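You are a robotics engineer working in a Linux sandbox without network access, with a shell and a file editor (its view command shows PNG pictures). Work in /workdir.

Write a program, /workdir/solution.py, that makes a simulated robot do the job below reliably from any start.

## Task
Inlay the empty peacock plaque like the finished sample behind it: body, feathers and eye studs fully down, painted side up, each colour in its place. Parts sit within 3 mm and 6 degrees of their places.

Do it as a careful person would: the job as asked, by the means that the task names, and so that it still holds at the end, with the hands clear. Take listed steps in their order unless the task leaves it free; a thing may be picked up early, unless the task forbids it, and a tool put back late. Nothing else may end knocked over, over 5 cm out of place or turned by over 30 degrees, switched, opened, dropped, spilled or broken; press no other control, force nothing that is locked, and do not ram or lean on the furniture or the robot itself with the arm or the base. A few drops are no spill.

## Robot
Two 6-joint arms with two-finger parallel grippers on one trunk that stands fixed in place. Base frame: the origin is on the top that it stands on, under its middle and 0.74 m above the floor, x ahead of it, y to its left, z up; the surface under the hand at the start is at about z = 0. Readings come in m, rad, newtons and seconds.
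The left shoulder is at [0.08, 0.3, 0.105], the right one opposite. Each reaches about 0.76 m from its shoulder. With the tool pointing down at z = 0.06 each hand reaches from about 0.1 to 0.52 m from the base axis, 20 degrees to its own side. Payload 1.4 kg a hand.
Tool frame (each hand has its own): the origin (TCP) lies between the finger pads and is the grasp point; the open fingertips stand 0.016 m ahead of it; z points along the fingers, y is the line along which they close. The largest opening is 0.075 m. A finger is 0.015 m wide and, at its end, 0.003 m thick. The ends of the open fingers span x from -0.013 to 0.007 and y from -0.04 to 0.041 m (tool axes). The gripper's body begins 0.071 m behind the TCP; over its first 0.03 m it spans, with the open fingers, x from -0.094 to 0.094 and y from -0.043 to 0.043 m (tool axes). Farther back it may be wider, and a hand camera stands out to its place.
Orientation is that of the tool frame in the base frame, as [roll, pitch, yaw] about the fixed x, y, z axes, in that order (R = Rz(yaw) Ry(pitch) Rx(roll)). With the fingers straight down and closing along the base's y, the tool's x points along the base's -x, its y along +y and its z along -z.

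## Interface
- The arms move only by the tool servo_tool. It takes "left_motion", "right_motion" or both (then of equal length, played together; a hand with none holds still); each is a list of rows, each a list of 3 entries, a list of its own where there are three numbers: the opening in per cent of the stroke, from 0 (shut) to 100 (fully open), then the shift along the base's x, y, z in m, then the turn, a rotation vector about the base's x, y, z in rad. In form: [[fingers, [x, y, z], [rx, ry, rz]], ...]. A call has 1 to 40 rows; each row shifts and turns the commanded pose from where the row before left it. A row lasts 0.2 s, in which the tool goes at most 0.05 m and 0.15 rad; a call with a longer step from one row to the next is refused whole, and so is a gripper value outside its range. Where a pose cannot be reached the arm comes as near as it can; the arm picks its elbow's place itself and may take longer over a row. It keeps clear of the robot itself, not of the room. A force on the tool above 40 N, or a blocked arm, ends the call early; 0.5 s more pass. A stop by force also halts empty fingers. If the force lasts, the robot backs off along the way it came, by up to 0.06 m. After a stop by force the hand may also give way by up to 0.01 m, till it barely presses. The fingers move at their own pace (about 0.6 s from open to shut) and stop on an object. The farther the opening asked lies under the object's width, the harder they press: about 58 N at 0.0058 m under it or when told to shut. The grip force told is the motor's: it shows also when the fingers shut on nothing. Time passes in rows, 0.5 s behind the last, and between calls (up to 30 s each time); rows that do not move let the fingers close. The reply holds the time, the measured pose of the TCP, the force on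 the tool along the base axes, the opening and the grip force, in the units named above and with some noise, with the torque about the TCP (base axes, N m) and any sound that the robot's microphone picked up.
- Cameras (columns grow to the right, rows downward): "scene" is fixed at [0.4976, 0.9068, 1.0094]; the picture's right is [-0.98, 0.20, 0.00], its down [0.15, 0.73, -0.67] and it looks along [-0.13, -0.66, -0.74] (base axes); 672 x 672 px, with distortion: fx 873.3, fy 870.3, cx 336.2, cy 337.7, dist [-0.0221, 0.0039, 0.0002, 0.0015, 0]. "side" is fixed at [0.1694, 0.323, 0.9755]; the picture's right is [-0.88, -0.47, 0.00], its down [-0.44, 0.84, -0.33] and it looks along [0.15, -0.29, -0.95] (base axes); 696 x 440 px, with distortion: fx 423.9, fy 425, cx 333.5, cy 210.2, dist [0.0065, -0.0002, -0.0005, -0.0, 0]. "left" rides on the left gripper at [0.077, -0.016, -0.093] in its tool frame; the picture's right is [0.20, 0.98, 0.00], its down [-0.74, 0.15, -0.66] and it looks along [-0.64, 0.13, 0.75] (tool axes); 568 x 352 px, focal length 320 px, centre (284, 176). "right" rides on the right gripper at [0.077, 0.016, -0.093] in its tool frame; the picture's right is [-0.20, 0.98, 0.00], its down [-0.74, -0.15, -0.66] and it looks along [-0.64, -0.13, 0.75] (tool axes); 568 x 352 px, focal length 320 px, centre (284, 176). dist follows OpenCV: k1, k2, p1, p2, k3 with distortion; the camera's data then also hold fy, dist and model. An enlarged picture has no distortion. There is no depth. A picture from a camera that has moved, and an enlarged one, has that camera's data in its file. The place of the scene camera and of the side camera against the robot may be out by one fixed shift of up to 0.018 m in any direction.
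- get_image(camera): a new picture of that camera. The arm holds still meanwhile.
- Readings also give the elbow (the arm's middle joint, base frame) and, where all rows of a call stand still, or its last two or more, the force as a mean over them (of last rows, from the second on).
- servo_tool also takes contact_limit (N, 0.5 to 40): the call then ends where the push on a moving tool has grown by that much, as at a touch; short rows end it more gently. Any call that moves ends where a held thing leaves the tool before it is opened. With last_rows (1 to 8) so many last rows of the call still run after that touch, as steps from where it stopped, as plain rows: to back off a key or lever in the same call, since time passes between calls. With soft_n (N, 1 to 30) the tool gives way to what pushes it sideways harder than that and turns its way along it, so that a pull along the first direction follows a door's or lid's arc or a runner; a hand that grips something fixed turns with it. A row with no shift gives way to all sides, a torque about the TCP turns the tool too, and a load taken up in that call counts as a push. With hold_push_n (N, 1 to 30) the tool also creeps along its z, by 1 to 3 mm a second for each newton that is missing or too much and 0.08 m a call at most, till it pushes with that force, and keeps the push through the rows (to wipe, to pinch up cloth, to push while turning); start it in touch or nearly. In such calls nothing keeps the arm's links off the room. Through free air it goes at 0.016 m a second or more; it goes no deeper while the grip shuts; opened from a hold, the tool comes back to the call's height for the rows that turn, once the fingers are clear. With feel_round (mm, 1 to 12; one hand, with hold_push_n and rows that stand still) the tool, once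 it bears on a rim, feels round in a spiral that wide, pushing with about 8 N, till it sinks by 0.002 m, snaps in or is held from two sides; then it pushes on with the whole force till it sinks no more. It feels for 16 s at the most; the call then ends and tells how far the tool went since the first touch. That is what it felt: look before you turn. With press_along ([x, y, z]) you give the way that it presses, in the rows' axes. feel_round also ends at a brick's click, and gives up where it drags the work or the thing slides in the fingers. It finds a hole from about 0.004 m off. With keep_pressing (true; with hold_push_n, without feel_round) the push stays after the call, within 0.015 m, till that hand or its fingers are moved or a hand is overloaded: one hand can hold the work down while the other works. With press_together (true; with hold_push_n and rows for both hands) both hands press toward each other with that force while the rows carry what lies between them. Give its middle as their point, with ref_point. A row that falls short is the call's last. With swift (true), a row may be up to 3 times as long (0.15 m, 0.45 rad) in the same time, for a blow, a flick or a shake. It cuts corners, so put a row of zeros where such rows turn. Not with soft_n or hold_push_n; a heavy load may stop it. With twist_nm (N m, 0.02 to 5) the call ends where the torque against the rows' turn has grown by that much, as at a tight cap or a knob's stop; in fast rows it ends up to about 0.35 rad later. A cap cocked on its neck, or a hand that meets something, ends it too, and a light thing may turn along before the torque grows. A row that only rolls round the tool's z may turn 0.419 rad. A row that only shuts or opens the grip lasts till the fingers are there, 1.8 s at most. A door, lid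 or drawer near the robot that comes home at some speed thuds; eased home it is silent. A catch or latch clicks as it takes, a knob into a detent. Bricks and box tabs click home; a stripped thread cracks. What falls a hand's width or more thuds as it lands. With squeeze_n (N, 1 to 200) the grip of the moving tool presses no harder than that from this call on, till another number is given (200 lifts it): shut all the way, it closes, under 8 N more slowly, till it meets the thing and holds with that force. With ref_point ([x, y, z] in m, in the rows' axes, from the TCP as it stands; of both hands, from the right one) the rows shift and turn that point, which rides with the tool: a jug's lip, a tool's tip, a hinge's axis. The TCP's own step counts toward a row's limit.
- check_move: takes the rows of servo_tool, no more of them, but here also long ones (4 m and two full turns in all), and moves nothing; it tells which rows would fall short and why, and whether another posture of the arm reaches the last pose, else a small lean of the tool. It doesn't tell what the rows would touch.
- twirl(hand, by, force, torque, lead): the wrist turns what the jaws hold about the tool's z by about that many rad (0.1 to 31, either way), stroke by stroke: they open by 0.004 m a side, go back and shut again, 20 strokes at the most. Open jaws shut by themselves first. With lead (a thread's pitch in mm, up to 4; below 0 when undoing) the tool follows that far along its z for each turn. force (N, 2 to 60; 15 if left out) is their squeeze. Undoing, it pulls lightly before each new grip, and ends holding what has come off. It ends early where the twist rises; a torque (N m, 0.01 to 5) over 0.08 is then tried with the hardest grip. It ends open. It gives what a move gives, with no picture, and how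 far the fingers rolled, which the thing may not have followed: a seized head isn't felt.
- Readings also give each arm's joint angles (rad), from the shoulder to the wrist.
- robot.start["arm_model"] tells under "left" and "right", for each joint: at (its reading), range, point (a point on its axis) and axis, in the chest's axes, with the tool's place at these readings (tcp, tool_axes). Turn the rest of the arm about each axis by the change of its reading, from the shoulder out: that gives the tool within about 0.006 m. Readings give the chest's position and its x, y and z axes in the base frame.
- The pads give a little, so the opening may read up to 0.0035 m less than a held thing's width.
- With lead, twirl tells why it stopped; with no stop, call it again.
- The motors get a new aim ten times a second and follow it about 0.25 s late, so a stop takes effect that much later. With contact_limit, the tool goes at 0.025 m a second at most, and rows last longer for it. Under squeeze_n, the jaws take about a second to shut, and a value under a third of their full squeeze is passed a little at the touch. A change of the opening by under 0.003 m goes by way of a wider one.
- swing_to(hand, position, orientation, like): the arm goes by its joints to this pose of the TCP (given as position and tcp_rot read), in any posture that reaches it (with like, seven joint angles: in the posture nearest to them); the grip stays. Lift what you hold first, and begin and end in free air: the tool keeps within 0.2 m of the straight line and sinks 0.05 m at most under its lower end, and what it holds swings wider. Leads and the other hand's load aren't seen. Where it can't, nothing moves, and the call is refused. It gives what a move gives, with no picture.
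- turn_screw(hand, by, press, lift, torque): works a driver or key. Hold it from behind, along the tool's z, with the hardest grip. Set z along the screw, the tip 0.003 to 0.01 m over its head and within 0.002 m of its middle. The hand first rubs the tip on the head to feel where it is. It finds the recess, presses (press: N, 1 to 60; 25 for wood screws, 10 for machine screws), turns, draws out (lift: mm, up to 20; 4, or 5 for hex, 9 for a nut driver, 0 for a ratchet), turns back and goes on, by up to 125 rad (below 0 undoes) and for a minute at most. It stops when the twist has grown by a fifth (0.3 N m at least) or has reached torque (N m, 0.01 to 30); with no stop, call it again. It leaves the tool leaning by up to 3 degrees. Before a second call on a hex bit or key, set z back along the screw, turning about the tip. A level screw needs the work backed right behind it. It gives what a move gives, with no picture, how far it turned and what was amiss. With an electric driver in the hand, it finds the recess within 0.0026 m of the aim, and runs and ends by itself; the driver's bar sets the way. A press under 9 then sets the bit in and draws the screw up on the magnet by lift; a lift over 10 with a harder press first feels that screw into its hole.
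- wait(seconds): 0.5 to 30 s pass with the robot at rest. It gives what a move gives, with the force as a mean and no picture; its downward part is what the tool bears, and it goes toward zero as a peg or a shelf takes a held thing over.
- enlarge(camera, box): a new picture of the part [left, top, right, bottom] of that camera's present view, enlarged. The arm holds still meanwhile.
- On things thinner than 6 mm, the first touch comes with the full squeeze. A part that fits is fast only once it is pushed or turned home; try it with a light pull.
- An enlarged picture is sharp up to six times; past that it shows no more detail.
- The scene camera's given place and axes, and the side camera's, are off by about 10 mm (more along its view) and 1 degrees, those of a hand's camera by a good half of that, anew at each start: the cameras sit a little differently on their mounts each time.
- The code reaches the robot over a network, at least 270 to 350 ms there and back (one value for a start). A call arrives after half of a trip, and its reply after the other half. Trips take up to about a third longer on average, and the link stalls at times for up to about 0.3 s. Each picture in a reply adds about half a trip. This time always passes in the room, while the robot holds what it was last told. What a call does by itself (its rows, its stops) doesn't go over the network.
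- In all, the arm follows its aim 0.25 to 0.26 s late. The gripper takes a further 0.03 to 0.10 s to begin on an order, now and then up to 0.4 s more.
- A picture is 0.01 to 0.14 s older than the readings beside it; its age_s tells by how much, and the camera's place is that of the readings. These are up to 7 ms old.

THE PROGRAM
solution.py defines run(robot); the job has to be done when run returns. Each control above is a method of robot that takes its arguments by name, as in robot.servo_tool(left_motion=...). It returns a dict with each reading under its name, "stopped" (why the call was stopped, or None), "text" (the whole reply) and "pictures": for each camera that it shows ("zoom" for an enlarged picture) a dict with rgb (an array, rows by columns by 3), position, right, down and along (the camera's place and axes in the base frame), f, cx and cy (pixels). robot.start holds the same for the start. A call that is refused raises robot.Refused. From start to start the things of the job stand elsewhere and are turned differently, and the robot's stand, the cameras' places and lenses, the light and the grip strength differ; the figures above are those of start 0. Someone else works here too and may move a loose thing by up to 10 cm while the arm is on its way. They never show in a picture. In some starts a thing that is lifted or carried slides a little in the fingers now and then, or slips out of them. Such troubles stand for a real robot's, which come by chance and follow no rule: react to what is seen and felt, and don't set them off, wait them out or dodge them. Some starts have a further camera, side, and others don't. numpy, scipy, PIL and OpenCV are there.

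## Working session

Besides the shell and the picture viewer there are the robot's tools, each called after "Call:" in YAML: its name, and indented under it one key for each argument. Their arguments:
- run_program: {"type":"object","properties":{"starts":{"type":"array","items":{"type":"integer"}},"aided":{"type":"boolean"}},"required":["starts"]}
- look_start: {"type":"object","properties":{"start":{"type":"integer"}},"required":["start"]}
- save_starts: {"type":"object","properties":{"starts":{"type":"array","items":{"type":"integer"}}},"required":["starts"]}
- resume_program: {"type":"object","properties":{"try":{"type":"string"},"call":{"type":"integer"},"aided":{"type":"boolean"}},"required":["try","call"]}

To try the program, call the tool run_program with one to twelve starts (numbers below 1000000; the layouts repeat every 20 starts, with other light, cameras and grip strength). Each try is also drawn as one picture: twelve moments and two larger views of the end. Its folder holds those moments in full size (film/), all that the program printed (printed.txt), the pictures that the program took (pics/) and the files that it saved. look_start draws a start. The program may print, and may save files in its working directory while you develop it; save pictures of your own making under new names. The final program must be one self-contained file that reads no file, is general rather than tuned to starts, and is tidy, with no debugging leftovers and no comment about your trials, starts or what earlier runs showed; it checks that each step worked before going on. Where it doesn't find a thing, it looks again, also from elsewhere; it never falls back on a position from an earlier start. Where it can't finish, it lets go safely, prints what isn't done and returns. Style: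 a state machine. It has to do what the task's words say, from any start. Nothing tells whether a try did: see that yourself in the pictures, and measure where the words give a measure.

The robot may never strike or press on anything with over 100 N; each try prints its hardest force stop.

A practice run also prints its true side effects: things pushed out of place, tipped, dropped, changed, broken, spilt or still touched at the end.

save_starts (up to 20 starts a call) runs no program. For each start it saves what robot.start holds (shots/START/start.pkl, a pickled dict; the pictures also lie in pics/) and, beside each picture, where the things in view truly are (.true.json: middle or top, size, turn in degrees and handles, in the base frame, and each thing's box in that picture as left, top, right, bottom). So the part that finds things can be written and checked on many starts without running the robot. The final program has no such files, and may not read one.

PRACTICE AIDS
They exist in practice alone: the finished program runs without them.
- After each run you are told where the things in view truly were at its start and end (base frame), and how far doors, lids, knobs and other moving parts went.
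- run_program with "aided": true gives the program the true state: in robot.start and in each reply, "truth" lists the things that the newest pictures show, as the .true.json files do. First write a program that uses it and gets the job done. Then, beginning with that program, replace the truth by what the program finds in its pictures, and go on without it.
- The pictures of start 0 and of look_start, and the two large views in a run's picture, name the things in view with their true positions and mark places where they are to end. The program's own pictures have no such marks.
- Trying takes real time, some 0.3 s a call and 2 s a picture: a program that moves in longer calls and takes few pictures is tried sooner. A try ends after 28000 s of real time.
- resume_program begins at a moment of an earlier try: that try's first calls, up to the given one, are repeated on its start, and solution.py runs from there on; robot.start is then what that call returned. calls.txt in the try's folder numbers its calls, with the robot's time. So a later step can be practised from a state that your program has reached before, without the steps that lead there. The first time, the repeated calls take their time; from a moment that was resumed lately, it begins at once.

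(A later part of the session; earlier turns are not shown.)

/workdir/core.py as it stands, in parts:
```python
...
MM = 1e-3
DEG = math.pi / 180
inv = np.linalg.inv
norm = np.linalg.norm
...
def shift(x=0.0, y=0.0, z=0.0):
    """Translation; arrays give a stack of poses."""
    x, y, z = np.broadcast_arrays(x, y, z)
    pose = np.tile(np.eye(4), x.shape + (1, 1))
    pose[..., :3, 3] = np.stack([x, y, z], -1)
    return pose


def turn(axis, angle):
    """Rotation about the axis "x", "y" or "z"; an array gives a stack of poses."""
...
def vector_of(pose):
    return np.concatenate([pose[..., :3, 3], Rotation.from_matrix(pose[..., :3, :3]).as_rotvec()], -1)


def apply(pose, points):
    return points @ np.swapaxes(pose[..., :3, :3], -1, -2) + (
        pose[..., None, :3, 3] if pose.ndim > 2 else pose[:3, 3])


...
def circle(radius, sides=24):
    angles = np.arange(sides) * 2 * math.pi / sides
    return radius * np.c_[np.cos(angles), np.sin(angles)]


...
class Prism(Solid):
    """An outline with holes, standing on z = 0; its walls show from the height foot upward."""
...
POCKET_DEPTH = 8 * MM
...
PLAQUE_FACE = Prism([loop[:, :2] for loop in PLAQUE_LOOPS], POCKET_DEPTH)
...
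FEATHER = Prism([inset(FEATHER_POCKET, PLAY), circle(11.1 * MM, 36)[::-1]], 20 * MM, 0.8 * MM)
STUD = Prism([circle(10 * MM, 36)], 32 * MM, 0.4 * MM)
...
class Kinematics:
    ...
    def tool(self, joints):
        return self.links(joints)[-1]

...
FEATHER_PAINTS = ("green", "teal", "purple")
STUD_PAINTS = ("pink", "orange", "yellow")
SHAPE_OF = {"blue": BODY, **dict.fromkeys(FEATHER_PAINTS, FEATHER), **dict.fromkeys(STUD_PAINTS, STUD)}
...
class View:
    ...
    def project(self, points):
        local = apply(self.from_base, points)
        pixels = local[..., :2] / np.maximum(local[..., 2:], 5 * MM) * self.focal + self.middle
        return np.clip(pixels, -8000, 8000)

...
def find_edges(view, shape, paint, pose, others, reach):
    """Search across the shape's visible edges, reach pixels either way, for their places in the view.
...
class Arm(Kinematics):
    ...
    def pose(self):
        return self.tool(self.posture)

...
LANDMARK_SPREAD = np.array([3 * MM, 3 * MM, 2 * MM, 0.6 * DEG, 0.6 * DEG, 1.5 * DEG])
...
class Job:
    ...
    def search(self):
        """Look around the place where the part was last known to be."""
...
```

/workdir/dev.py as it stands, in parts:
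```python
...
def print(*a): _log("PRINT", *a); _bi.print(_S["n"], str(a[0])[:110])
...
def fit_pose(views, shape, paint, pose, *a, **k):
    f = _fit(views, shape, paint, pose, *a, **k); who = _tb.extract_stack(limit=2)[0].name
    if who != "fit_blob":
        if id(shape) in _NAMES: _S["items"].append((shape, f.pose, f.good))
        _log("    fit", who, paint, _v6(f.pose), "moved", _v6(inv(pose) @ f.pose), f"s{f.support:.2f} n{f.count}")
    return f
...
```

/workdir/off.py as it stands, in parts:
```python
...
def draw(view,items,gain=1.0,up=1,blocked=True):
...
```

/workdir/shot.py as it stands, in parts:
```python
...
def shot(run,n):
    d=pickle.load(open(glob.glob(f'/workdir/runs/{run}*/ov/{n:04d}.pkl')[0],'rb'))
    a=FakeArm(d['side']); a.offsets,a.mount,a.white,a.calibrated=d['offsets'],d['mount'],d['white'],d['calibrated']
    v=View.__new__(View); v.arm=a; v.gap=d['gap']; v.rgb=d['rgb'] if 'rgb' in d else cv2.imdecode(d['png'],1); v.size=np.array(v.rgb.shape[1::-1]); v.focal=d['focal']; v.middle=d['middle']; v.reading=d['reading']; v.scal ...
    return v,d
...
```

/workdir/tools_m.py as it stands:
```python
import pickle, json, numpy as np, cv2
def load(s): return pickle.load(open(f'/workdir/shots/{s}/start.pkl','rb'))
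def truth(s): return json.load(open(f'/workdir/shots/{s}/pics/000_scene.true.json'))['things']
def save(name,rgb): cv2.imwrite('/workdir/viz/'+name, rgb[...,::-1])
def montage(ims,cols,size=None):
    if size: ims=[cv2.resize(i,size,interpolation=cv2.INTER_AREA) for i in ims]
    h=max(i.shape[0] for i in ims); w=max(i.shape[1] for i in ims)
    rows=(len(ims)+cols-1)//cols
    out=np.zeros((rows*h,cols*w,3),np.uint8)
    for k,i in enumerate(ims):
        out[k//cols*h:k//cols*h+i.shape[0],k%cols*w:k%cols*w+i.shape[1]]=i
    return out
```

```bash
cd /workdir && cat src/e_room.py dev.py build.py ins.py lg.sh shot.py
```

```text
# ----------------------------------------------------------------------------- collisions

SLAB = Prism([PLAQUE_LOOPS[0][:, :2]], 17 * MM)
SAMPLE_SLAB = Prism([PLAQUE_LOOPS[0][:, :2]], 0.06)
SAMPLE_STAND = Prism([rectangle(-0.075, 0.09, -0.115, 0.115)], 0.06)
MAST = Prism([circle(0.05)], 0.8)
ARM_FOOT = Prism([circle(0.04)], 0.14)
ARM_PLATE = Prism([rectangle(-0.04, 0.04, -0.102, 0.102)], 3 * MM)
UNKNOWN_HEIGHT = 0.115


def _finger_balls():
    balls = []
    for z in np.array([15.6, 9, 1.5, -5, -13, -23, -34]) * MM:
        x0, x1, y0, y1 = (np.interp(z, FINGER[:, 0], column) for column in FINGER[:, 1:].T)
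        balls += [[x, y, z, 0] for x in np.linspace(x0, x1, 2 + int((x1 - x0) / 0.016)) for y in (y0, y1)]
    balls += [[x, 0.013, -0.046, 0.011] for x in (-0.046, -0.024, -0.002)]
    return np.array(balls + [[x, 0.015, -0.062, 0.014] for x in (-0.081, -0.055, -0.03, -0.005)])


FINGER_BALLS = _finger_balls()
HAND_BALLS = np.array([[x, y, -0.078, 0.017] for x in (-0.08, -0.044, -0.008) for y in (-0.03, 0, 0.03)]
                      + [[-0.044, 0, z, 0.037] for z in (-0.115, -0.145)]
                      + [[x, 0, -0.12, 0.012] for x in (0.0, 0.025, 0.05)])


def hand_balls(arm, gap):
    """Spheres (x, y, z, radius) that stand for the fingers, the gripper and its camera."""
    finger = FINGER_BALLS + [0, gap / 2, 0, 0]
    camera = [*apply(arm.told_mount, np.array([0, 0, -0.011])), 0.022]
    return np.vstack([finger, finger * [1, -1, 1, 1], HAND_BALLS, camera])


def link_balls(links):
    """Spheres along the upper arm, the forearm and the wrist."""
    shoulder, elbow, pitch, swing = (link[..., None, :3, 3] for link in links[:4])
    shares = np.linspace(0.2, 1, 5)[:, None]
    centres = np.concatenate([shoulder + shares * (elbow - shoulder), elbow + shares * (pitch - elbow), swing], -2)
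    return np.concatenate([centres, np.full(centres.shape[:-1] + (1,), 0.046)], -1)


def placed(pose, balls):
    centres = apply(pose, balls[:, :3])
    return np.concatenate([centres, np.broadcast_to(balls[:, 3:], centres.shape[:-1] + (1,))], -1)


def ball_gap(first, second):
    """Least distance between two sets of spheres, for each of a stack of sets."""
    offsets = first[..., :, None, :3] - second[..., None, :, :3]
    return (norm(offsets, axis=-1) - first[..., :, None, 3] - second[..., None, :, 3]).min((-1, -2))


def self_gap(arm, links, hand):
    """How far the hand stays from where the robot would refuse to bring it nearer its own arm."""
    shoulder, elbow = (link[..., None, :3, 3] for link in links[:2])
    column = np.broadcast_to(arm.foot * np.c_[np.ones((3, 2)), [0.25, 0.6, 1]], shoulder.shape[:-2] + (3, 3))
    centres = np.concatenate([column, shoulder + np.linspace(0, 0.8, 7)[:, None] * (elbow - shoulder)], -2)
    pillar = np.concatenate([centres, np.full(centres.shape[:-1] + (1,), 0.047)], -1)
    return np.minimum(ball_gap(hand[..., ::3, :], pillar), ball_gap(hand[..., -15:-4, :], pillar) - 0.02)


class Clutter:
    """Map of the table. Whatever is neither bare nor a known thing counts as a tall heap."""

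    CELL = 5 * MM
    CORNER = np.array([-0.25, -0.8])

    def __init__(self):
        x, y = np.meshgrid(np.arange(220), np.arange(320))
        self.points = np.stack([x, y, 0 * x], -1) * self.CELL + [*self.CORNER, 0]
        self.known = np.zeros(x.shape, bool)

    def add(self, cells):
        self.known |= cells
        self.__dict__.pop("field", None)

    def explain(self, shape, pose, margin):
        self.add(shape.outside(apply(inv(pose), self.points)) < margin)

    def take(self, view, things):
        """Enter the bare table in a view, and the strips of it that the known things hide."""
        near = norm(self.points - view.eye, axis=-1) < min(0.6, view.eye[2] / 0.3)
        points = self.points[near]
        bare = sample(view.paint("table"), view.project(points)) > 0.5
        near[near] = view.sees(points) & (bare | hidden(view, points, things, 4 * MM))
        self.add(near)

    @cached_property
    def field(self):
        heaps = cv2.morphologyEx(np.uint8(~self.known), cv2.MORPH_OPEN, np.ones((5, 5)))
        return self.CELL * np.clip(signed_distance(heaps), -100, 100)

    def distance(self, points):
        beside = sample(self.field, (points[..., :2] - self.CORNER) / self.CELL, -1.0)
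        flank = (points[..., 2] - 0.03 + 2 * beside) / math.sqrt(5)
        return np.maximum.reduce([beside, flank, points[..., 2] - UNKNOWN_HEIGHT])


class Room:
    """Everything that the arms must keep clear of."""

    FAR = 0.04     # clearances are not told apart beyond this

    def __init__(self, arms):
        self.arms = arms
        self.parts = []
        self.clutter = Clutter()
        self.robot = [(MAST, shift(0.01))] + [(shape, shift(*arm.foot[:2])) for arm in arms
                                              for shape in (ARM_FOOT, ARM_PLATE)]
        self.jig = []
        self.sample = [(Prism([rectangle(0.49, 0.8, -0.2, 0.45)], 0.26), shift())]
        for shape, pose in self.robot:
            self.clutter.explain(shape, pose, 0.02)

    def set_plaque(self, plaque):
        self.jig = [(JIG, plaque @ shift(0, 0, -PLAQUE_TOP)), (SLAB, plaque @ shift(0, 0, -SLAB.height))]
        self.clutter.explain(*self.jig[0], 0.015)

    def set_sample(self, pose):
        footing = shift(*pose[:2, 3]) @ turn("z", math.atan2(-pose[0, 1], pose[1, 1]))
        self.sample = [(SAMPLE_SLAB, pose @ shift(0, 0, -0.03)), (SAMPLE_STAND, footing)]
        self.clutter.add((np.abs(apply(inv(footing), self.clutter.points)[..., :2]) < [0.09, 0.17]).all(-1))

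    def things(self, but=()):
        """Shapes and poses of the parts."""
        return [(part.shape, part.pose) for part in self.parts if part not in but]

    def gap(self, balls, but=()):
        """Distance of each sphere from the nearest thing on the table."""
        points, radii = balls[..., :3].reshape(-1, 3), balls[..., 3].ravel()
        gaps = np.minimum(self.clutter.distance(points), 0.71 - points[:, 0]) - radii
        for shape, pose in self.jig + self.sample + self.robot + self.things(but):
            top = apply(pose, shape.corners)[:, 2].max()
            near = np.flatnonzero(points[:, 2] - radii < top + self.FAR)
            local = apply(inv(pose), points[near])
            close = np.abs(local[:, :2]).max(1) - radii[near] < shape.radius + self.FAR
            near = near[close]
            gaps[near] = np.minimum(gaps[near], shape.distance(local[close]) - radii[near])
        return np.minimum(gaps, self.FAR).reshape(balls.shape[:-1])

    def clearance(self, arm, joints, gap, but=(), load=None, with_partner=True):
        """Least distance of the arm, and of the points of its load, from anything, for each posture."""
        links = arm.links(joints)
        hand = placed(links[-1], hand_balls(arm, gap))
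        balls = [hand, link_balls(links)[..., 4:, :]]
        if load is not None:
            balls.append(placed(links[-1], np.c_[load, np.zeros(len(load))]))
        balls = np.concatenate(balls, -2)
        least = np.minimum(self.gap(balls, but), balls[..., 2] - balls[..., 3]).min(-1)
        own = self_gap(arm, links, hand)
        least = np.minimum(least, np.where(own > 0, self.FAR, own))
        if with_partner:
            partner = next(other for other in self.arms if other is not arm)
            least = np.minimum(least, ball_gap(balls[..., ::2, :], partner.balls()) - 0.03)
        return least


# ======================= development wrapper (not part of the final program) =======================
import os as _os, io as _io, time as _time, pickle as _pickle, traceback as _tb, builtins as _bi, base64 as _b64, zlib as _zl
np.set_printoptions(precision=1, suppress=True, linewidth=200)
_RESUME = None
_LOG = open("dev.txt", "w"); _T0 = _time.time(); _S = dict(n=0, t=0.0, view=None, items=[], k=0, job=None, state="")
_os.makedirs("ov", exist_ok=True); _os.makedirs("st", exist_ok=True)
def _log(*a): _bi.print(f"[{_S['n']:4d} {_S['t']:6.1f} {_time.time()-_T0:4.0f}]", *a, file=_LOG, flush=True)
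def print(*a): _log("PRINT", *a); _bi.print(_S["n"], str(a[0])[:110])
def _v6(T): v = vector_of(T); return np.r_[v[:3] * 1e3, v[3:] / DEG]
_NAMES = {id(BODY): "body", id(FEATHER): "feather", id(STUD): "stud", id(PLAQUE): "plaque"}
class _Robot:
    def __init__(s, r): s._r = r; s.start = r.start; s.Refused = r.Refused
    def __getattr__(s, name):
        def call(**k):
            try: o = getattr(s._r, name)(**k)
            finally: _S["n"] += 1
            _S["t"] = o.get("t", _S["t"])
            if name == "servo_tool":
                h = "left" if "left_motion" in k else "right"; rows = k[h + "_motion"]
                extra = {a: b for a, b in k.items() if "motion" not in a}
                odd = {a: b for a, b in o.items() if not a.startswith(("left_", "right_", "chest", "stopped")) and "joints allow" not in a and a not in ("t", "text", "pictures", "truth")}
                j = _S["job"]; rel = ""
                if _S["state"] in ("INSERT", "ALIGN") and j.target is not None and j.in_hand is not None:
                    j.arm.note(o); rel = f"rel {_v6(inv(j.target) @ j.arm.pose @ j.in_hand)}"
                _log("  servo", h[0], len(rows), f"g{rows[0][0]:.0f}", np.sum([r[1] for r in rows], 0) * 1e3, np.sum([r[2] for r in rows], 0) / DEG, "->", np.array(o[h + "_position"]) * 1e3,
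                     "F", np.array(o[h + "_contact_force"]), f"gap {o[h + '_finger_gap']*1e3:.1f}", rel, extra or "", o["stopped"] or "", odd or "")
            elif name == "check_move": _log("  check", o["text"][:160])
            if "truth" in o and o["truth"]: _S["truth"] = o["truth"]
            return o
        return call
def _flush():
    v = _S["view"]
    if v is None: return
    im = np.clip(v.rgb * min(2.2, 190 / max(60, np.percentile(v.rgb, 95))), 0, 255).astype("u1"); im = cv2.resize(im, None, fx=1.5, fy=1.5, interpolation=cv2.INTER_CUBIC)
    for shape, pose, good in _S["items"]:
        for u in (v.project(apply(pose, shape.edges(apply(inv(pose), v.eye))[0])) + .5) * 1.5 - .5:
            if 0 <= u[0] < im.shape[1] - 1 and 0 <= u[1] < im.shape[0] - 1: im[int(round(u[1])), int(round(u[0]))] = (255, 255, 255) if good else (255, 0, 0)
    cv2.putText(im, _S["tag"], (4, 16), 0, .55, (255, 255, 0), 1); cv2.imwrite(f"ov/{_S['vn']:04d}.jpg", im[..., ::-1], [1, 90]); _S["view"] = None
_look = Arm.look
def _look2(self, points=None):
    _flush(); v = _look(self, points); _S.update(view=v, items=[], vn=_S["n"], tag=f"{_S['n']} {_S['state']} {self.name}")
    _log("  look", self.name[0], f"x{v.scale:.1f}", "q", np.round(v.reading / DEG))
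    j = _S["job"]
    _pickle.dump(dict(png=cv2.imencode(".png", v.rgb)[1], focal=v.focal, middle=v.middle, reading=v.reading, gap=v.gap, side=self.side, offsets=self.offsets, mount=self.mount, white=self.white, robot=v.robot,
                      calibrated=self.calibrated, plaque=j.plaque, in_hand=j.in_hand, paint=j.part and j.part.paint, truth=_S.get("truth"),
                      parts=[(p.paint, p.pose, p.seat and p.seat.name, p is j.part) for p in j.room.parts]), open(f"ov/{_S['n']:04d}.pkl", "wb"))
    return v
Arm.look = _look2
_fit = fit_pose
def fit_pose(views, shape, paint, pose, *a, **k):
    f = _fit(views, shape, paint, pose, *a, **k); who = _tb.extract_stack(limit=2)[0].name
    if who != "fit_blob":
        if id(shape) in _NAMES: _S["items"].append((shape, f.pose, f.good))
        _log("    fit", who, paint, _v6(f.pose), "moved", _v6(inv(pose) @ f.pose), f"s{f.support:.2f} n{f.count}")
    return f
_enter = Job.enter
def _enter2(self, f):
    _S["items"].append((f.shape, f.pose, True)); _log("    det", f.paint, _v6(f.pose), f"q{f.quality:.0f}", "askew" * f.askew); _enter(self, f)
Job.enter = _enter2
_is_seated = is_seated
def is_seated(shape, error):
    r = _is_seated(shape, error); _log("    seated", _NAMES[id(shape)], _v6(error), r); return r
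_SHARED = {k: v for k, v in list(globals().items()) if isinstance(v, Solid)}
def _dump(job, state):
    ids = {id(v): k for k, v in _SHARED.items()}; ids.update({id(a): a.name for a in job.arms})
    class P(_pickle.Pickler):
        def persistent_id(s, o):
            if isinstance(o, type) and o.__name__ in ("Part", "Seat", "Transfer"): return o.__name__
            return ids.get(id(o))
    b = _io.BytesIO(); r = job.room
    P(b).dump(dict(state=state.name, n=_S["n"], job={k: v for k, v in vars(job).items() if k not in ("arms", "viewpoints", "room")}, parts=r.parts, jig=r.jig, sample=r.sample if len(r.sample) > 1 else None, known=np.packbits(r.clutter.known),
                   arms=[{k: v for k, v in vars(a).items() if k not in ("robot", "partner")} for a in job.arms]))
    open(f"st/{_S['n']:04d}_{state.name}.bin", "wb").write(_zl.compress(b.getvalue()))
def _restore(job, data):
    class U(_pickle.Unpickler):
        def persistent_load(s, k): return {"left": job.arms[0], "right": job.arms[1], **globals()}[k]
    d = U(_io.BytesIO(_zl.decompress(data))).load(); r = job.room
    vars(job).update(d["job"]); r.parts, r.jig, r.sample = d["parts"], d["jig"], d["sample"] or r.sample; _S["n"] = d["n"]
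    r.clutter.add(np.unpackbits(d["known"])[:r.clutter.known.size].reshape(r.clutter.known.shape) > 0)
    for a, v in zip(job.arms, d["arms"]): vars(a).update(v)
    return State[d["state"]]
_step = Job.step
def _step2(self, state):
    _S["job"] = self; _S["state"] = state.name; extra = ""
    if state.name == "APPROACH":
        t = self.transfer; extra = f"{self.seat.name} {self.part.paint} at {_v6(self.part.pose)} {t.kind} {t.arm.name} tilt {180-lean(t.grip)/DEG:.0f} cost {t.cost:.1f} goal {_v6(t.goal)}"
    if state.name == "READ_SAMPLE": extra = f"plaque {_v6(self.plaque)} " + " ".join(f"{a.offsets/DEG} {_v6(inv(a.told_mount)@a.mount)}" for a in self.arms)
    if state.name == "SURVEY": extra = " ".join(s.paint for s in self.seats)
    if state.name == "CHOOSE":
        extra = f"missing {dict(self.missing())} known {len(self.room.parts)}"
        m = np.uint8(self.room.clutter.known) * 100 + np.uint8(self.room.clutter.field > 0) * 100; m = cv2.cvtColor(cv2.resize(m, None, fx=3, fy=3, interpolation=0), cv2.COLOR_GRAY2BGR)
        for sh, po in self.screens() + self.room.robot: cv2.polylines(m, [np.int32((apply(po, at_height(sh.loops[0], 0))[:, :2] - Clutter.CORNER) / Clutter.CELL * 3)], True, (0, 0, 255))
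        cv2.imwrite("ov/map.png", m)
    _log("STATE", state.name, extra)
    try: _dump(self, state)
    except Exception as e: _log("dump failed", e)
    return _step(self, state)
Job.step = _step2
def _hook(job, state): return state
def run(robot):
    try:
        job = Job(_Robot(robot))
        if _RESUME is None: job.run()
        else:
            state = _hook(job, _restore(job, _b64.b64decode(_RESUME)))
            while state: state = job.step(state)
    except Exception: _log(_tb.format_exc()); _bi.print(_tb.format_exc()[-900:])
    _flush(); _log("END"); _bi.print("calls", _S["n"], "sim", _S["t"], "real", round(_time.time() - _T0))
"""build.py [final | dev.py [runs/X/st/NNNN_STATE.bin [hook.py]]]"""
import glob,sys,base64
parts=sorted(glob.glob('/workdir/src/[a-y]_*.py'))
text=''.join(open(p).read() for p in parts)
open('/workdir/core.py','w').write(text)
if len(sys.argv)>1:
    text+='' if sys.argv[1]=='final' else open(sys.argv[1]).read()
    if len(sys.argv)>2 and sys.argv[2]!='-': text=text.replace('_RESUME = None','_RESUME = %r'%base64.b64encode(open(sys.argv[2],'rb').read()))
    if len(sys.argv)>3: text+=open(sys.argv[3]).read()
    open('/workdir/solution.py','w').write(text)
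import sys,re,glob
for r in sys.argv[1:]:
  for f in sorted(glob.glob(f'/workdir/runs/{r}*/dev.txt')):
    print(f.split('/')[-2]); state=''; cur=''; last=''
    for l in open(f):
        m=re.search(r'STATE (\w+) ?(.*)',l)
        if m:
            state=m[1]
            if state=='APPROACH': seat=' '.join(m[2].split()[:2])+' '+re.search(r'(left|right) tilt \d+',l)[0].replace(' tilt ','')
            if state=='INSERT': cur=f"{l[1:5]} {seat:18s}"
            elif state not in('RELEASE','CHECK') and cur: print(re.sub(r'\[ +','[',re.sub(' +',' ',cur))[:230]); cur=''
        elif state=='INSERT' and 'servo' in l:
            m=re.search(r'rel \[(.*?)\]',l); v=m[1].split() if m else []
            cur+=f" {'W' if int(l.split('servo')[1].split()[1])>=20 else '>'}({' '.join(v[:3])})"
        elif state=='CHECK' and 'seated' in l: cur+=' ='+l.split('seated')[1].split(None,1)[1].strip()
#!/bin/bash
# lg.sh run from to [grep -v pattern]
awk -v a=$2 -v b=$3 '{n=substr($0,2,4)+0} n>=a && n<=b' runs/$1*/dev.txt | grep -vE "${4:-^$}" | sed -E 's/^\[ *([0-9]+) +[0-9.]+ +[0-9]+\]/\1/; s/\[ +/[/g; s/ +/ /g; s/ \]/]/g' | cut -c1-${W:-190}
"""Rebuild a View (and the room's parts) from ov/NNNN.pkl"""
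from off import *
import glob
def shot(run,n):
    d=pickle.load(open(glob.glob(f'/workdir/runs/{run}*/ov/{n:04d}.pkl')[0],'rb'))
    a=FakeArm(d['side']); a.offsets,a.mount,a.white,a.calibrated=d['offsets'],d['mount'],d['white'],d['calibrated']
    v=View.__new__(View); v.arm=a; v.gap=d['gap']; v.rgb=d['rgb'] if 'rgb' in d else cv2.imdecode(d['png'],1); v.size=np.array(v.rgb.shape[1::-1]); v.focal=d['focal']; v.middle=d['middle']; v.reading=d['reading']; v.scale=v.focal/FOCAL; v.robot=d['robot']; v.refresh()
    return v,d
def sheet(run,ns,name,cols=2,size=None):
    ims=[cv2.imread(glob.glob(f'/workdir/runs/{run}*/ov/{n:04d}.jpg')[0])[...,::-1] for n in ns]
    save(name,montage(ims,cols,size))
if __name__=='__main__':
    import sys
    ns=list(map(int,sys.argv[3:])); sheet(sys.argv[1],ns,sys.argv[2]+'.png',1 if len(ns)==1 else 2,None if len(ns)<3 else (710,440))
```

```bash
cd /workdir && python3 ins.py 010 && ls runs | tail -20
```

```text
010_start101
010_start103
 89 the body right8 >(0.6 0. -0.2) >(0.2 0.3 -0.5) =[-0.4 0.4 0.2 0.2 0.5 -0.3] True
 110 feather 6 right0 >(-1.1 0.2 2.5) >(-1.2 0.7 1.9) =[-0.3 0.6 -0.2 -0.1 -0.4 0.4] True
 141 feather 5 left8 >(-0.3 1.5 2.4) >(0. -0.5 1.3) =[0.9 0.5 -1. 1.6 0.4 -0.7] True
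 167 feather 1 left0 >(-0.6 -1.5 4.2) >(-0.5 -1.7 4.) =[-0.4 1.1 -0.3 -1.9 1.8 0.5] True
 190 feather 2 left0 >(0.5 -2.2 7.2) W(-0.5 -0.4 2.5) >(-0.4 -0.4 2.3) =[-0.8 -0. -0. -0.8 1. -0.4] True
 216 feather 3 left8 >(0.2 0.2 4.9) >(0.3 -0.1 0.2) =[0.3 -0.5 -1.1 0.1 0.8 0. ] True
 246 feather 4 left8 >(-0.4 -0.3 1.9) >(-0.5 -0.5 1.6) =[-0.1 0.2 -0.2 -0.4 1. 0. ] True
 292 stud 1 left0 >(-2.5 -1.6 14.6) >(-1.8 -1.5 1.5) =[0.3 -0.3 -4.6 1. -1.6 -0. ] True
 332 stud 2 left0 >(-0.6 -0.9 14.7) >(-0.8 -1.2 3.9) =[0.2 -0.2 -1.4 -0.3 0. 0. ] True
 376 stud 3 left0 >(0.1 -0. 16.9) >(1. 1.4 15.7) =[-0.3 -0.6 13.6 3.8 -14.3 0.1] False
 401 stud 3 left8 >(-0.3 0.1 12.3) >(0.2 0.1 1.4) =[0.1 0. -1.1 -0.4 0.7 -0. ] True
 432 stud 4 right10 >(0.5 -1. 8.7) >(-1. 0.1 2.) =[-0.8 -0. -1.4 -1. 0.5 0. ] True
 462 stud 6 right0 >(-0.3 -0.4 12.6) >(-0.2 -0.1 2.3) =[-0.2 -0.2 -1.2 -0.1 -0.1 0. ] True
 488 stud 5 right0 >(0.1 1.3 18.) W(-1.3 -0.5 12.3) >(-0.2 -1.3 2.6) =[0. 0. -0.8 -0.3 0.4 -0. ] True
010_start104
 104 the body right20 >(-0.5 0.5 4.2) >(1. 0.8 3.7) =[-1.9 1.2 5.4 7.2 -3.4 5.2] False
 127 the body left0 >(1.6 -1. 7.3) W(1.2 -0.9 7.2) >(-1.8 0.6 6.7) >(-0.2 -0.3 13.6)
 138 the body left0 >(2.6 -1.4 6.9) W(2.1 -2.3 6.8) >(-0.7 1.8 7.8) >(-0.7 0.6 14.1)
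 150 the body left0 >(1.7 -0.9 7.4) W(2.1 -1.4 7.5) >(-2.4 0.8 6.) >(-0. 0.1 14.9)
 159 the body left0 >(2.2 -1.2 7.3) W(1.2 -2.1 6.9) >(-1.6 1.5 7.8) >(-0.8 0.6 13.5)
 190 the body left0 >(0.4 -0.5 6.9) W(0.3 0.5 1.2) >(0. 0.1 -0.1) =[0.5 -0.2 0. -0.5 0.5 -0.2] True
 217 feather 1 left0 >(0.1 -1.2 6.6) W(1.1 -0.1 2.1) >(0.9 -0.4 1.4) =[-0.1 -0.5 0. -0.9 1. 0.1] True
 242 feather 2 left0 >(0.6 -0.7 3.4) >(0.4 -0.8 -0.2) =[0.6 -1. -1.4 -0.8 1.3 -0.5] True
 272 feather 3 left0 >(-0. -0.2 3.) >(0.3 -0.3 2.5) =[0.5 0.4 -0.9 0. 1.2 0.1] True
 294 feather 4 left0 >(1.7 -0.3 6.) W(0.1 -1.6 -0.1) >(0.5 -1.5 -0.9) =[-0.2 -0.3 -0.2 -0.6 1. -0.2] True
 322 feather 5 left22 >(3.4 0.4 7.1) W(5.4 1.6 7.3) >(-3. -0.7 6.8) >(-1.3 -0.5 13.9)
 336 feather 5 left22 >(1.6 -0.6 8.6) W(5.7 1.3 8.6) >(-4.4 -0.9 6.7) >(-1.8 -1.1 11.6)
 351 feather 5 left22 >(-0. 0.2 2.9) >(0.9 -0.6 -0.5) =[0.2 0.1 -0. -0.4 1. -0. ] True
 372 feather 6 right8 >(0.2 0.7 1.7) >(-0.9 -0.3 1.4) =[-0.1 -0.4 -0.4 0.6 -0.7 0.2] True
 400 stud 6 right10 >(-0.2 -0.2 13.1) >(-1. 1.4 3.1) =[-0.6 0.1 -0.5 -0.6 0.7 -0. ] True
 426 stud 5 left10 >(1.6 -0.9 17.5) >(1.4 -2.2 15.5) =[1.1 1.1 14.8 -11.3 -15.9 0.2] False
 472 stud 5 left0 >(2. -1.2 14.2) >(1.9 -0.9 1.2) =[0.1 0.4 -1. 0. 0.4 0. ] True
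 516 stud 1 left0 >(-0.3 -0.2 13.4) >(-0.4 -0.3 0.3) =[0.2 0. -1. 0.5 -0.1 -0. ] True
 558 stud 2 left0 >(-0.7 -1.2 15.2) >(-0.4 -1.7 0.4) =[0.4 0.3 -0.6 0.2 0.5 0. ] True
 607 stud 3 left0 >(-0.4 -0.6 13.5) >(-0.1 -1.1 2.3) =[-0.3 0.3 -1.3 -0.1 -0.4 -0. ] True
 650 stud 4 left0 >(-1. -0.8 12.8) >(-0.6 -1. 2.6) =[0.4 -0. -0.8 0.2 -0. -0. ] True
010_start106
 99 the body left0 >(0.8 -0.8 4.3) >(0.3 -1. 0.6) =[0.2 -0.4 0.2 -0.5 0.5 0.1] True
 122 feather 1 left0 >(-0.2 -0.5 3.) >(-0.3 -0.8 2.1) =[-0.1 -0.1 0.4 0.1 -0.8 -0.8] True
 149 feather 2 left0 >(0.2 -1.3 4.2) >(-0.9 -1.5 2.8) =[-0.6 0.7 -0.1 -0.1 0.7 0.5] True
 176 feather 3 left8 >(-0.6 -0.4 1.3) >(-0.4 -0.4 1.1) =[-0.5 0.2 0.1 0.1 0.7 -0.5] True
 216 feather 4 right16 >(-0.2 -0. 2.6) >(-0.3 0.3 2.2) =[-0.6 0.7 -0.4 0.1 1.3 0.2] True
 242 feather 6 right0 >(-0.3 0.7 4.) >(-0.7 1. 1.3) =[0. 0.1 -0. 0. -0.7 0.3] True
 269 feather 5 left16 >(2.4 -0.2 9.1) W(4.8 -0.8 9.2) >(-3.4 0.5 6.4) >(-0.2 0.2 14.3)
 283 feather 5 left16 >(-0.4 0.6 0.7) >(-0.1 0.4 -0.) =[-0.2 0.3 0.3 -0.3 0.5 -0.6] True
 312 stud 1 right20 >(0.1 -0.7 7.6) >(-1.7 -1. 4.1) =[-0.2 0. -4.7 -0.3 1.7 -0. ] True
 332 stud 6 right0 >(0.2 0.4 16.9) >(0.1 0.7 16.1)
 360 stud 5 right0 >(0.3 -0.4 11.9) >(-0.5 -0.3 0.3) =[-0.2 0.3 -1.2 -0.8 -0.4 0. ] True
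 386 stud 4 right10 >(1. -0.6 14.4) >(-0.2 0.8 2.3) =[-0.3 -0.5 -1.3 -0.2 -0.8 0. ] True
002_start2
003_start2
003_start3
003_start5
003_start7
004_start5
005_start12
006_start0
007_start3
008_start25
008_start3
009_start0
010_start101
010_start103
010_start104
010_start106
011_start103
011_start3
012_start103
```

```bash
cd /workdir && python3 build.py dev.py && cat off.py | head -60 && cat > t20.py <<'EOF'
from shot import *
import re,core
def looks(run,state):
    st='';out=[]
    for l in open(glob.glob(f'runs/{run}*/dev.txt')[0]):
        m=re.search(r'STATE (\w+)',l)
        if m: st=m[1]
        if st==state and ' look ' in l: out.append(int(l[1:5]))
    return out
v6=lambda T:np.r_[vector_of(T)[:3]*1e3,vector_of(T)[3:]/DEG]
np.set_printoptions(precision=2,suppress=True,linewidth=200)
if __name__=='__main__':
  res={}
  for run in ('010_start103','010_start104','010_start106'):
    for n in looks(run,'CHECK'):
        v,d=shot(run,n)
        if d['paint'] not in STUD_PAINTS: continue
        me=[p for p in d['parts'] if p[3]][0]
        host=min([p for p in d['parts'] if p[0] in FEATHER_PAINTS and p[2]],key=lambda p:norm(p[1][:2,3]-me[1][:2,3]))
        oth=[(SHAPE_OF[p[0]],p[1]) for p in d['parts'] if p is not host and p is not me]+[(PLAQUE_FACE,d['plaque']@shift(0,0,-POCKET_DEPTH))]
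        f=fit_pose([v],FEATHER,host[0],host[1],LANDMARK_SPREAD,oth+[(STUD,me[1])],10)
        f=fit_pose([v],FEATHER,host[0],f.pose,LANDMARK_SPREAD,oth+[(STUD,f.pose)],3)
        T=f.pose@turn('z',math.atan2(*apply(inv(f.pose),v.eye)[1::-1]))
        row=[]
        for r in (9.8,10.0):
            S=Prism([circle(r*MM,36)],32*MM,0.4*MM)
            g=fit_pose([v],S,me[0],T,[5*MM]*3+[.3*DEG,.3*DEG,1e-4],oth+[(FEATHER,f.pose)],6)
            e=v6(inv(T)@g.pose); row.append(f"{e[:3]} s{g.support:.2f} n{g.count}")
        print(run[-3:],n,f"x{v.scale:.1f} eye",apply(inv(T),v.eye)[[0,2]].round(3)*1e3,f"F s{f.support:.2f} n{f.count} sd",np.sqrt(np.diag(f.covariance))[:3]*1e3,*row)
EOF
python3 t20.py
```

```text
import pickle, time, numpy as np, cv2
from core import *
from tools_m import save, montage, load, truth
np.set_printoptions(precision=2,suppress=True,linewidth=170)
class FakeArm(Kinematics):
    def __init__(s,side):
        super().__init__(side); s.white=np.ones(3); s.calibrated=False
def views_of(run):
    L=pickle.load(open(f'/workdir/runs/{run}/log.pkl','rb'))
    arms={'left':FakeArm(1),'right':FakeArm(-1)}; out=[]; gap={'left':.075,'right':.075}
    for n,k,o in L:
        for h in gap:
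            if isinstance(o,dict) and h+'_finger_gap' in o: gap[h]=o[h+'_finger_gap']
        if n in('get_image','enlarge') and k['camera'] in arms:
            h=k['camera']; out.append((h,n,View(arms[h],list(o['pictures'].values())[0],gap[h])))
    return arms,out
def draw(view,items,gain=1.0,up=1,blocked=True):
    im=np.clip(view.rgb*float(gain),0,255).astype('u1')
    if up>1: im=cv2.resize(im,None,fx=up,fy=up,interpolation=cv2.INTER_CUBIC)
    if blocked:
        cs,_=cv2.findContours(view.blocked.astype('u1'),cv2.RETR_LIST,cv2.CHAIN_APPROX_SIMPLE)
        cv2.drawContours(im,[c*up for c in cs],-1,(255,255,0),1)
    for it in items:
        shape,pose=it[:2]; col=it[2] if len(it)>2 else (255,0,255)
        p=shape.edges(apply(inv(pose),view.eye))[0]
        for u in (view.project(apply(pose,p))+.5)*up-.5:
            if 0<=u[0]<im.shape[1]-1 and 0<=u[1]<im.shape[0]-1: im[int(round(u[1])),int(round(u[0]))]=col
    return im
def v6(T): v=vector_of(T); return np.r_[v[:3]*1e3,v[3:]/DEG]
def calibrated(run,nmax=99,which=None):
    arms,V=views_of(run); S=[]
    for i,(h,n,v) in enumerate(V):
        if n=='get_image' and (which is None or i in which):
            f=find_plaque(v,shift(0.317,0.08,PLAQUE_TOP),0.15)
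            if f.good and f.count>200: S.append((v,v.relative(f)))
    A=[a for a in arms.values() if any(v.arm is a for v,_ in S)]
    pl,m=calibrate(A,S,{},shift(0.317,0.08,PLAQUE_TOP))
    pl,m=calibrate(A,S,{a:fit_fingers([v for v,_ in S if v.arm is a]) for a in A},pl)
    for a in A:
        c=np.median(np.vstack([v.rgb[v.paint('cream')>.5] for v,_ in S if v.arm is a]),0); w=CREAM/c; a.white=w/w[1]; a.calibrated=True
    for h,n,v in V: v.refresh()
    return arms,V,pl
103 298 x2.7 eye [ 83. 173.] F s0.58 n87 sd [0.12 0.36 0.44] [ 1.59 -1.5  -2.76] s0.80 n37 [ 0.14 -1.55 -5.32] s0.82 n37
103 338 x2.3 eye [ 81. 178.] F s0.98 n121 sd [0.1  0.18 0.22] [ 2.13 -0.14  1.97] s0.94 n45 [ 0.57 -0.17 -0.9 ] s0.93 n43
103 382 x2.4 eye [ 83. 181.] F s0.82 n102 sd [0.1  0.18 0.23] [1.43 0.28 4.32] s0.36 n19 [0.33 0.25 2.81] s0.33 n17
103 407 x2.1 eye [ 93. 173.] F s0.98 n93 sd [0.31 0.3  0.46] [1.99 0.43 1.75] s0.96 n47 [ 0.21  0.45 -0.96] s0.94 n44
103 439 x2.7 eye [ 59. 195.] F s0.62 n71 sd [0.24 0.21 0.4 ] [1.5  0.73 1.95] s0.96 n49 [ 0.35  0.75 -1.28] s0.96 n48
103 469 x2.8 eye [103. 193.] F s0.75 n77 sd [0.19 0.36 0.48] [ 2.   -0.24  1.86] s0.94 n33 [ 0.09 -0.26 -1.18] s0.94 n32
103 495 x2.3 eye [ 79. 186.] F s0.80 n99 sd [0.23 0.22 0.36] [ 1.29 -0.22  1.97] s0.90 n45 [-0.25 -0.24 -1.04] s0.91 n42
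104 406 x2.3 eye [ 54. 199.] F s0.84 n104 sd [0.2  0.14 0.48] [1.34 0.07 2.97] s0.92 n44 [ 0.37  0.06 -0.07] s0.98 n43
104 432 x2.5 eye [ 58. 180.] F s0.82 n100 sd [0.13 0.24 0.36] [ 4.57 -0.27  3.27] s0.12 n6 [ 3.74 -0.56  1.25] s0.20 n9
104 478 x2.1 eye [ 70. 176.] F s0.92 n91 sd [0.23 0.23 0.37] [ 1.14 -0.45  1.65] s0.78 n40 [-0.23 -0.43 -1.18] s0.80 n39
104 522 x2.1 eye [ 70. 170.] F s0.85 n112 sd [0.12 0.17 0.21] [ 1.02 -0.23  1.49] s0.96 n47 [-0.37 -0.22 -1.26] s0.96 n47
104 564 x2.0 eye [ 72. 171.] F s0.93 n106 sd [0.17 0.19 0.28] [ 1.7  -0.64  1.88] s0.88 n43 [ 0.36 -0.66 -0.75] s0.86 n42
104 613 x2.2 eye [ 73. 169.] F s0.99 n89 sd [0.29 0.16 0.39] [1.47 0.56 1.  ] s0.90 n44 [ 0.05  0.57 -1.66] s0.91 n43
104 656 x2.3 eye [ 73. 172.] F s0.97 n86 sd [0.21 0.17 0.29] [ 1.52 -0.4   1.95] s0.88 n44 [ 0.08 -0.4  -0.85] s0.90 n44
106 318 x2.5 eye [ 44. 206.] F s0.83 n57 sd [0.26 0.2  0.43] [-0.34 -0.47 -2.78] s0.71 n32 [-0.28 -0.62 -1.25] s0.67 n30
106 339 x2.6 eye [ 85. 200.] F s0.81 n105 sd [0.15 0.31 0.44] [ 3.2  -0.05  4.18] s0.40 n21 [ 0.91 -0.05  1.  ] s0.38 n18
106 366 x2.3 eye [ 81. 186.] F s0.94 n103 sd [0.27 0.22 0.43] [2.48 0.46 2.3 ] s0.90 n45 [ 1.02  0.48 -0.51] s0.89 n42
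106 392 x2.5 eye [ 64. 199.] F s0.84 n77 sd [0.25 0.22 0.46] [1.64 0.81 1.82] s0.98 n48 [ 0.44  0.81 -1.35] s0.96 n45
```

```bash
cd /workdir && cat > t21.py <<'EOF'
from t20 import *
def rms(v,S,paint,pose,oth):
    p,f,nn,ok=find_edges(v,S,paint,pose,oth,2.5)
    m=((v.project(apply(pose,p))-f)*nn).sum(1)[ok]
    return np.mean(np.log1p((m/0.3)**2))
Hs=(30,30.5,31,31.5,32,32.5)
SS=[Prism([circle(10*MM,36)],h*MM,0.4*MM) for h in Hs]
for state in ('APPROACH','ALIGN'):
  R=[]
  for run in ('010_start103','010_start104','010_start106'):
    for n in looks(run,state):
        v,d=shot(run,n)
        if d['paint'] not in STUD_PAINTS: continue
        me=[p for p in d['parts'] if p[3]]
        if not me: continue
        me=me[0]
        P=me[1] if state=='APPROACH' else v.tool@d['in_hand']
        sp=[5*MM]*3+([.3*DEG,.3*DEG,1e-4] if state=='APPROACH' else [3*DEG,3*DEG,1e-4])
        g=fit_pose([v],STUD,me[0],P,sp,(),14)
        if g.support<0.8: continue
        row=[];ex=[]
        for S in SS:
            h=fit_pose([v],S,me[0],g.pose,sp,(),4); row.append(rms(v,S,me[0],h.pose,())); ex.append(h.pose)
        R.append(row)
        if len(R)%4==0: print(state,run[-3:],n,np.array(row),v6(inv(ex[4])@ex[2]),'z',ex[4][2,3].round(4),ex[2][2,3].round(4))
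  print(state,len(R),np.mean(R,0))
EOF
python3 t21.py
```

```text
APPROACH 103 319 [0.9  0.89 0.92 0.98 1.07 1.19] [ 0.44  0.36  1.77  0.02 -0.05  0.  ] z -0.0018 -0.0
APPROACH 103 441 [0.63 0.7  0.71 0.75 0.83 0.93] [ 0.09 -0.33  1.45 -0.06 -0.02  0.  ] z -0.005 -0.0036
APPROACH 104 481 [0.87 0.8  0.85 0.87 0.96 0.78] [ 0.21  0.08  0.84  0.01  0.01 -0.  ] z -0.0039 -0.0031
APPROACH 104 544 [0.74 0.75 0.66 0.78 1.   1.05] [ 0.13  0.34  1.53  0.07 -0.02  0.  ] z -0.001 0.0005
APPROACH 104 633 [0.71 0.78 0.79 0.87 0.97 1.09] [ 0.13  0.48  1.76  0.07 -0.02  0.  ] z -0.001 0.0007
APPROACH 106 394 [1.05 1.02 0.93 0.86 0.91 0.86] [-0.2   0.11  1.45  0.02  0.06  0.  ] z -0.0069 -0.0054
APPROACH 24 [0.89 0.87 0.85 0.87 0.92 0.96]
ALIGN 103 370 [0.15 0.15 0.24 0.49 0.7  0.84] [ 0.68  0.67  1.66  0.61 -0.45  0.  ] z 0.0522 0.0539
ALIGN 103 395 [0.24 0.18 0.32 0.79 0.96 1.3 ] [ 0.82 -1.01  1.8  -0.53 -0.57 -0.  ] z 0.0457 0.0475
ALIGN 103 429 [0.75 0.71 0.76 0.78 0.83 0.91] [ 0.15  0.39  1.1   0.57 -0.21 -0.  ] z 0.0476 0.0487
ALIGN 103 482 [0.31 0.36 0.54 0.7  0.87 1.  ] [-0.87  0.31  1.67  0.36  0.65  0.  ] z 0.0472 0.0489
ALIGN 104 397 [0.23 0.36 0.47 0.59 0.71 0.81] [-0.04  0.5   1.42  0.55  0.02 -0.  ] z 0.046 0.0474
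ALIGN 104 511 [0.17 0.17 0.43 0.58 1.03 1.24] [-0.1   0.65  1.33  0.7   0.15  0.  ] z 0.0525 0.0538
ALIGN 104 555 [0.12 0.24 0.35 0.53 0.77 0.86] [ 0.12  0.83  1.58  0.69 -0.07  0.  ] z 0.0473 0.0489
ALIGN 104 604 [0.12 0.17 0.37 0.44 0.64 0.85] [0.1  0.9  1.69 0.68 0.02 0.  ] z 0.0483 0.05
ALIGN 106 305 [0.57 0.51 0.53 0.54 0.57 0.59] [-0.29  0.14  1.23  0.23  0.37  0.  ] z 0.0492 0.0504
ALIGN 106 352 [0.37 0.24 0.42 0.57 0.69 0.83] [ 0.16  0.81  1.52  0.72 -0.15  0.  ] z 0.0485 0.05
ALIGN 106 379 [0.24 0.27 0.31 0.35 0.4  0.51] [-0.5   0.31  1.43  0.37  0.5  -0.  ] z 0.0446 0.046
ALIGN 45 [0.29 0.31 0.43 0.59 0.72 0.86]
```

```bash
cd /workdir && cat > t22.py <<'EOF'
from t20 import *
ims=[]
for run,n in (('010_start103',370),('010_start104',555),('010_start106',352),('010_start104',604)):
    v,d=shot(run,n); P=v.tool@d['in_hand']
    S=Prism([circle(10*MM,36)],30*MM,0.*MM)
    g=fit_pose([v],S,d['paint'],P,[5*MM]*3+[3*DEG,3*DEG,1e-4],(),14)
    u=v.project(apply(g.pose,S.centre)).astype(int)
    gain=200/np.percentile(v.rgb,97)
    im=draw(v,[(S,g.pose,(0,0,255))],gain,3,False)
    x0=max(0,u[0]*3-330);y0=max(0,u[1]*3-350); ims.append(im[y0:y0+700,x0:x0+660])
save('c4_a.png',montage(ims,2,(660,700)))
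EOF
python3 t22.py; ls viz* 2>/dev/null | head -3; grep -n "def save" -A4 tools_m.py
```

```text
c3_a.png
c3_b.png
c3_d.png
4:def save(name,rgb): cv2.imwrite('/workdir/viz/'+name, rgb[...,::-1])
5-def montage(ims,cols,size=None):
6-    if size: ims=[cv2.resize(i,size,interpolation=cv2.INTER_AREA) for i in ims]
7-    h=max(i.shape[0] for i in ims); w=max(i.shape[1] for i in ims)
8-    rows=(len(ims)+cols-1)//cols
```

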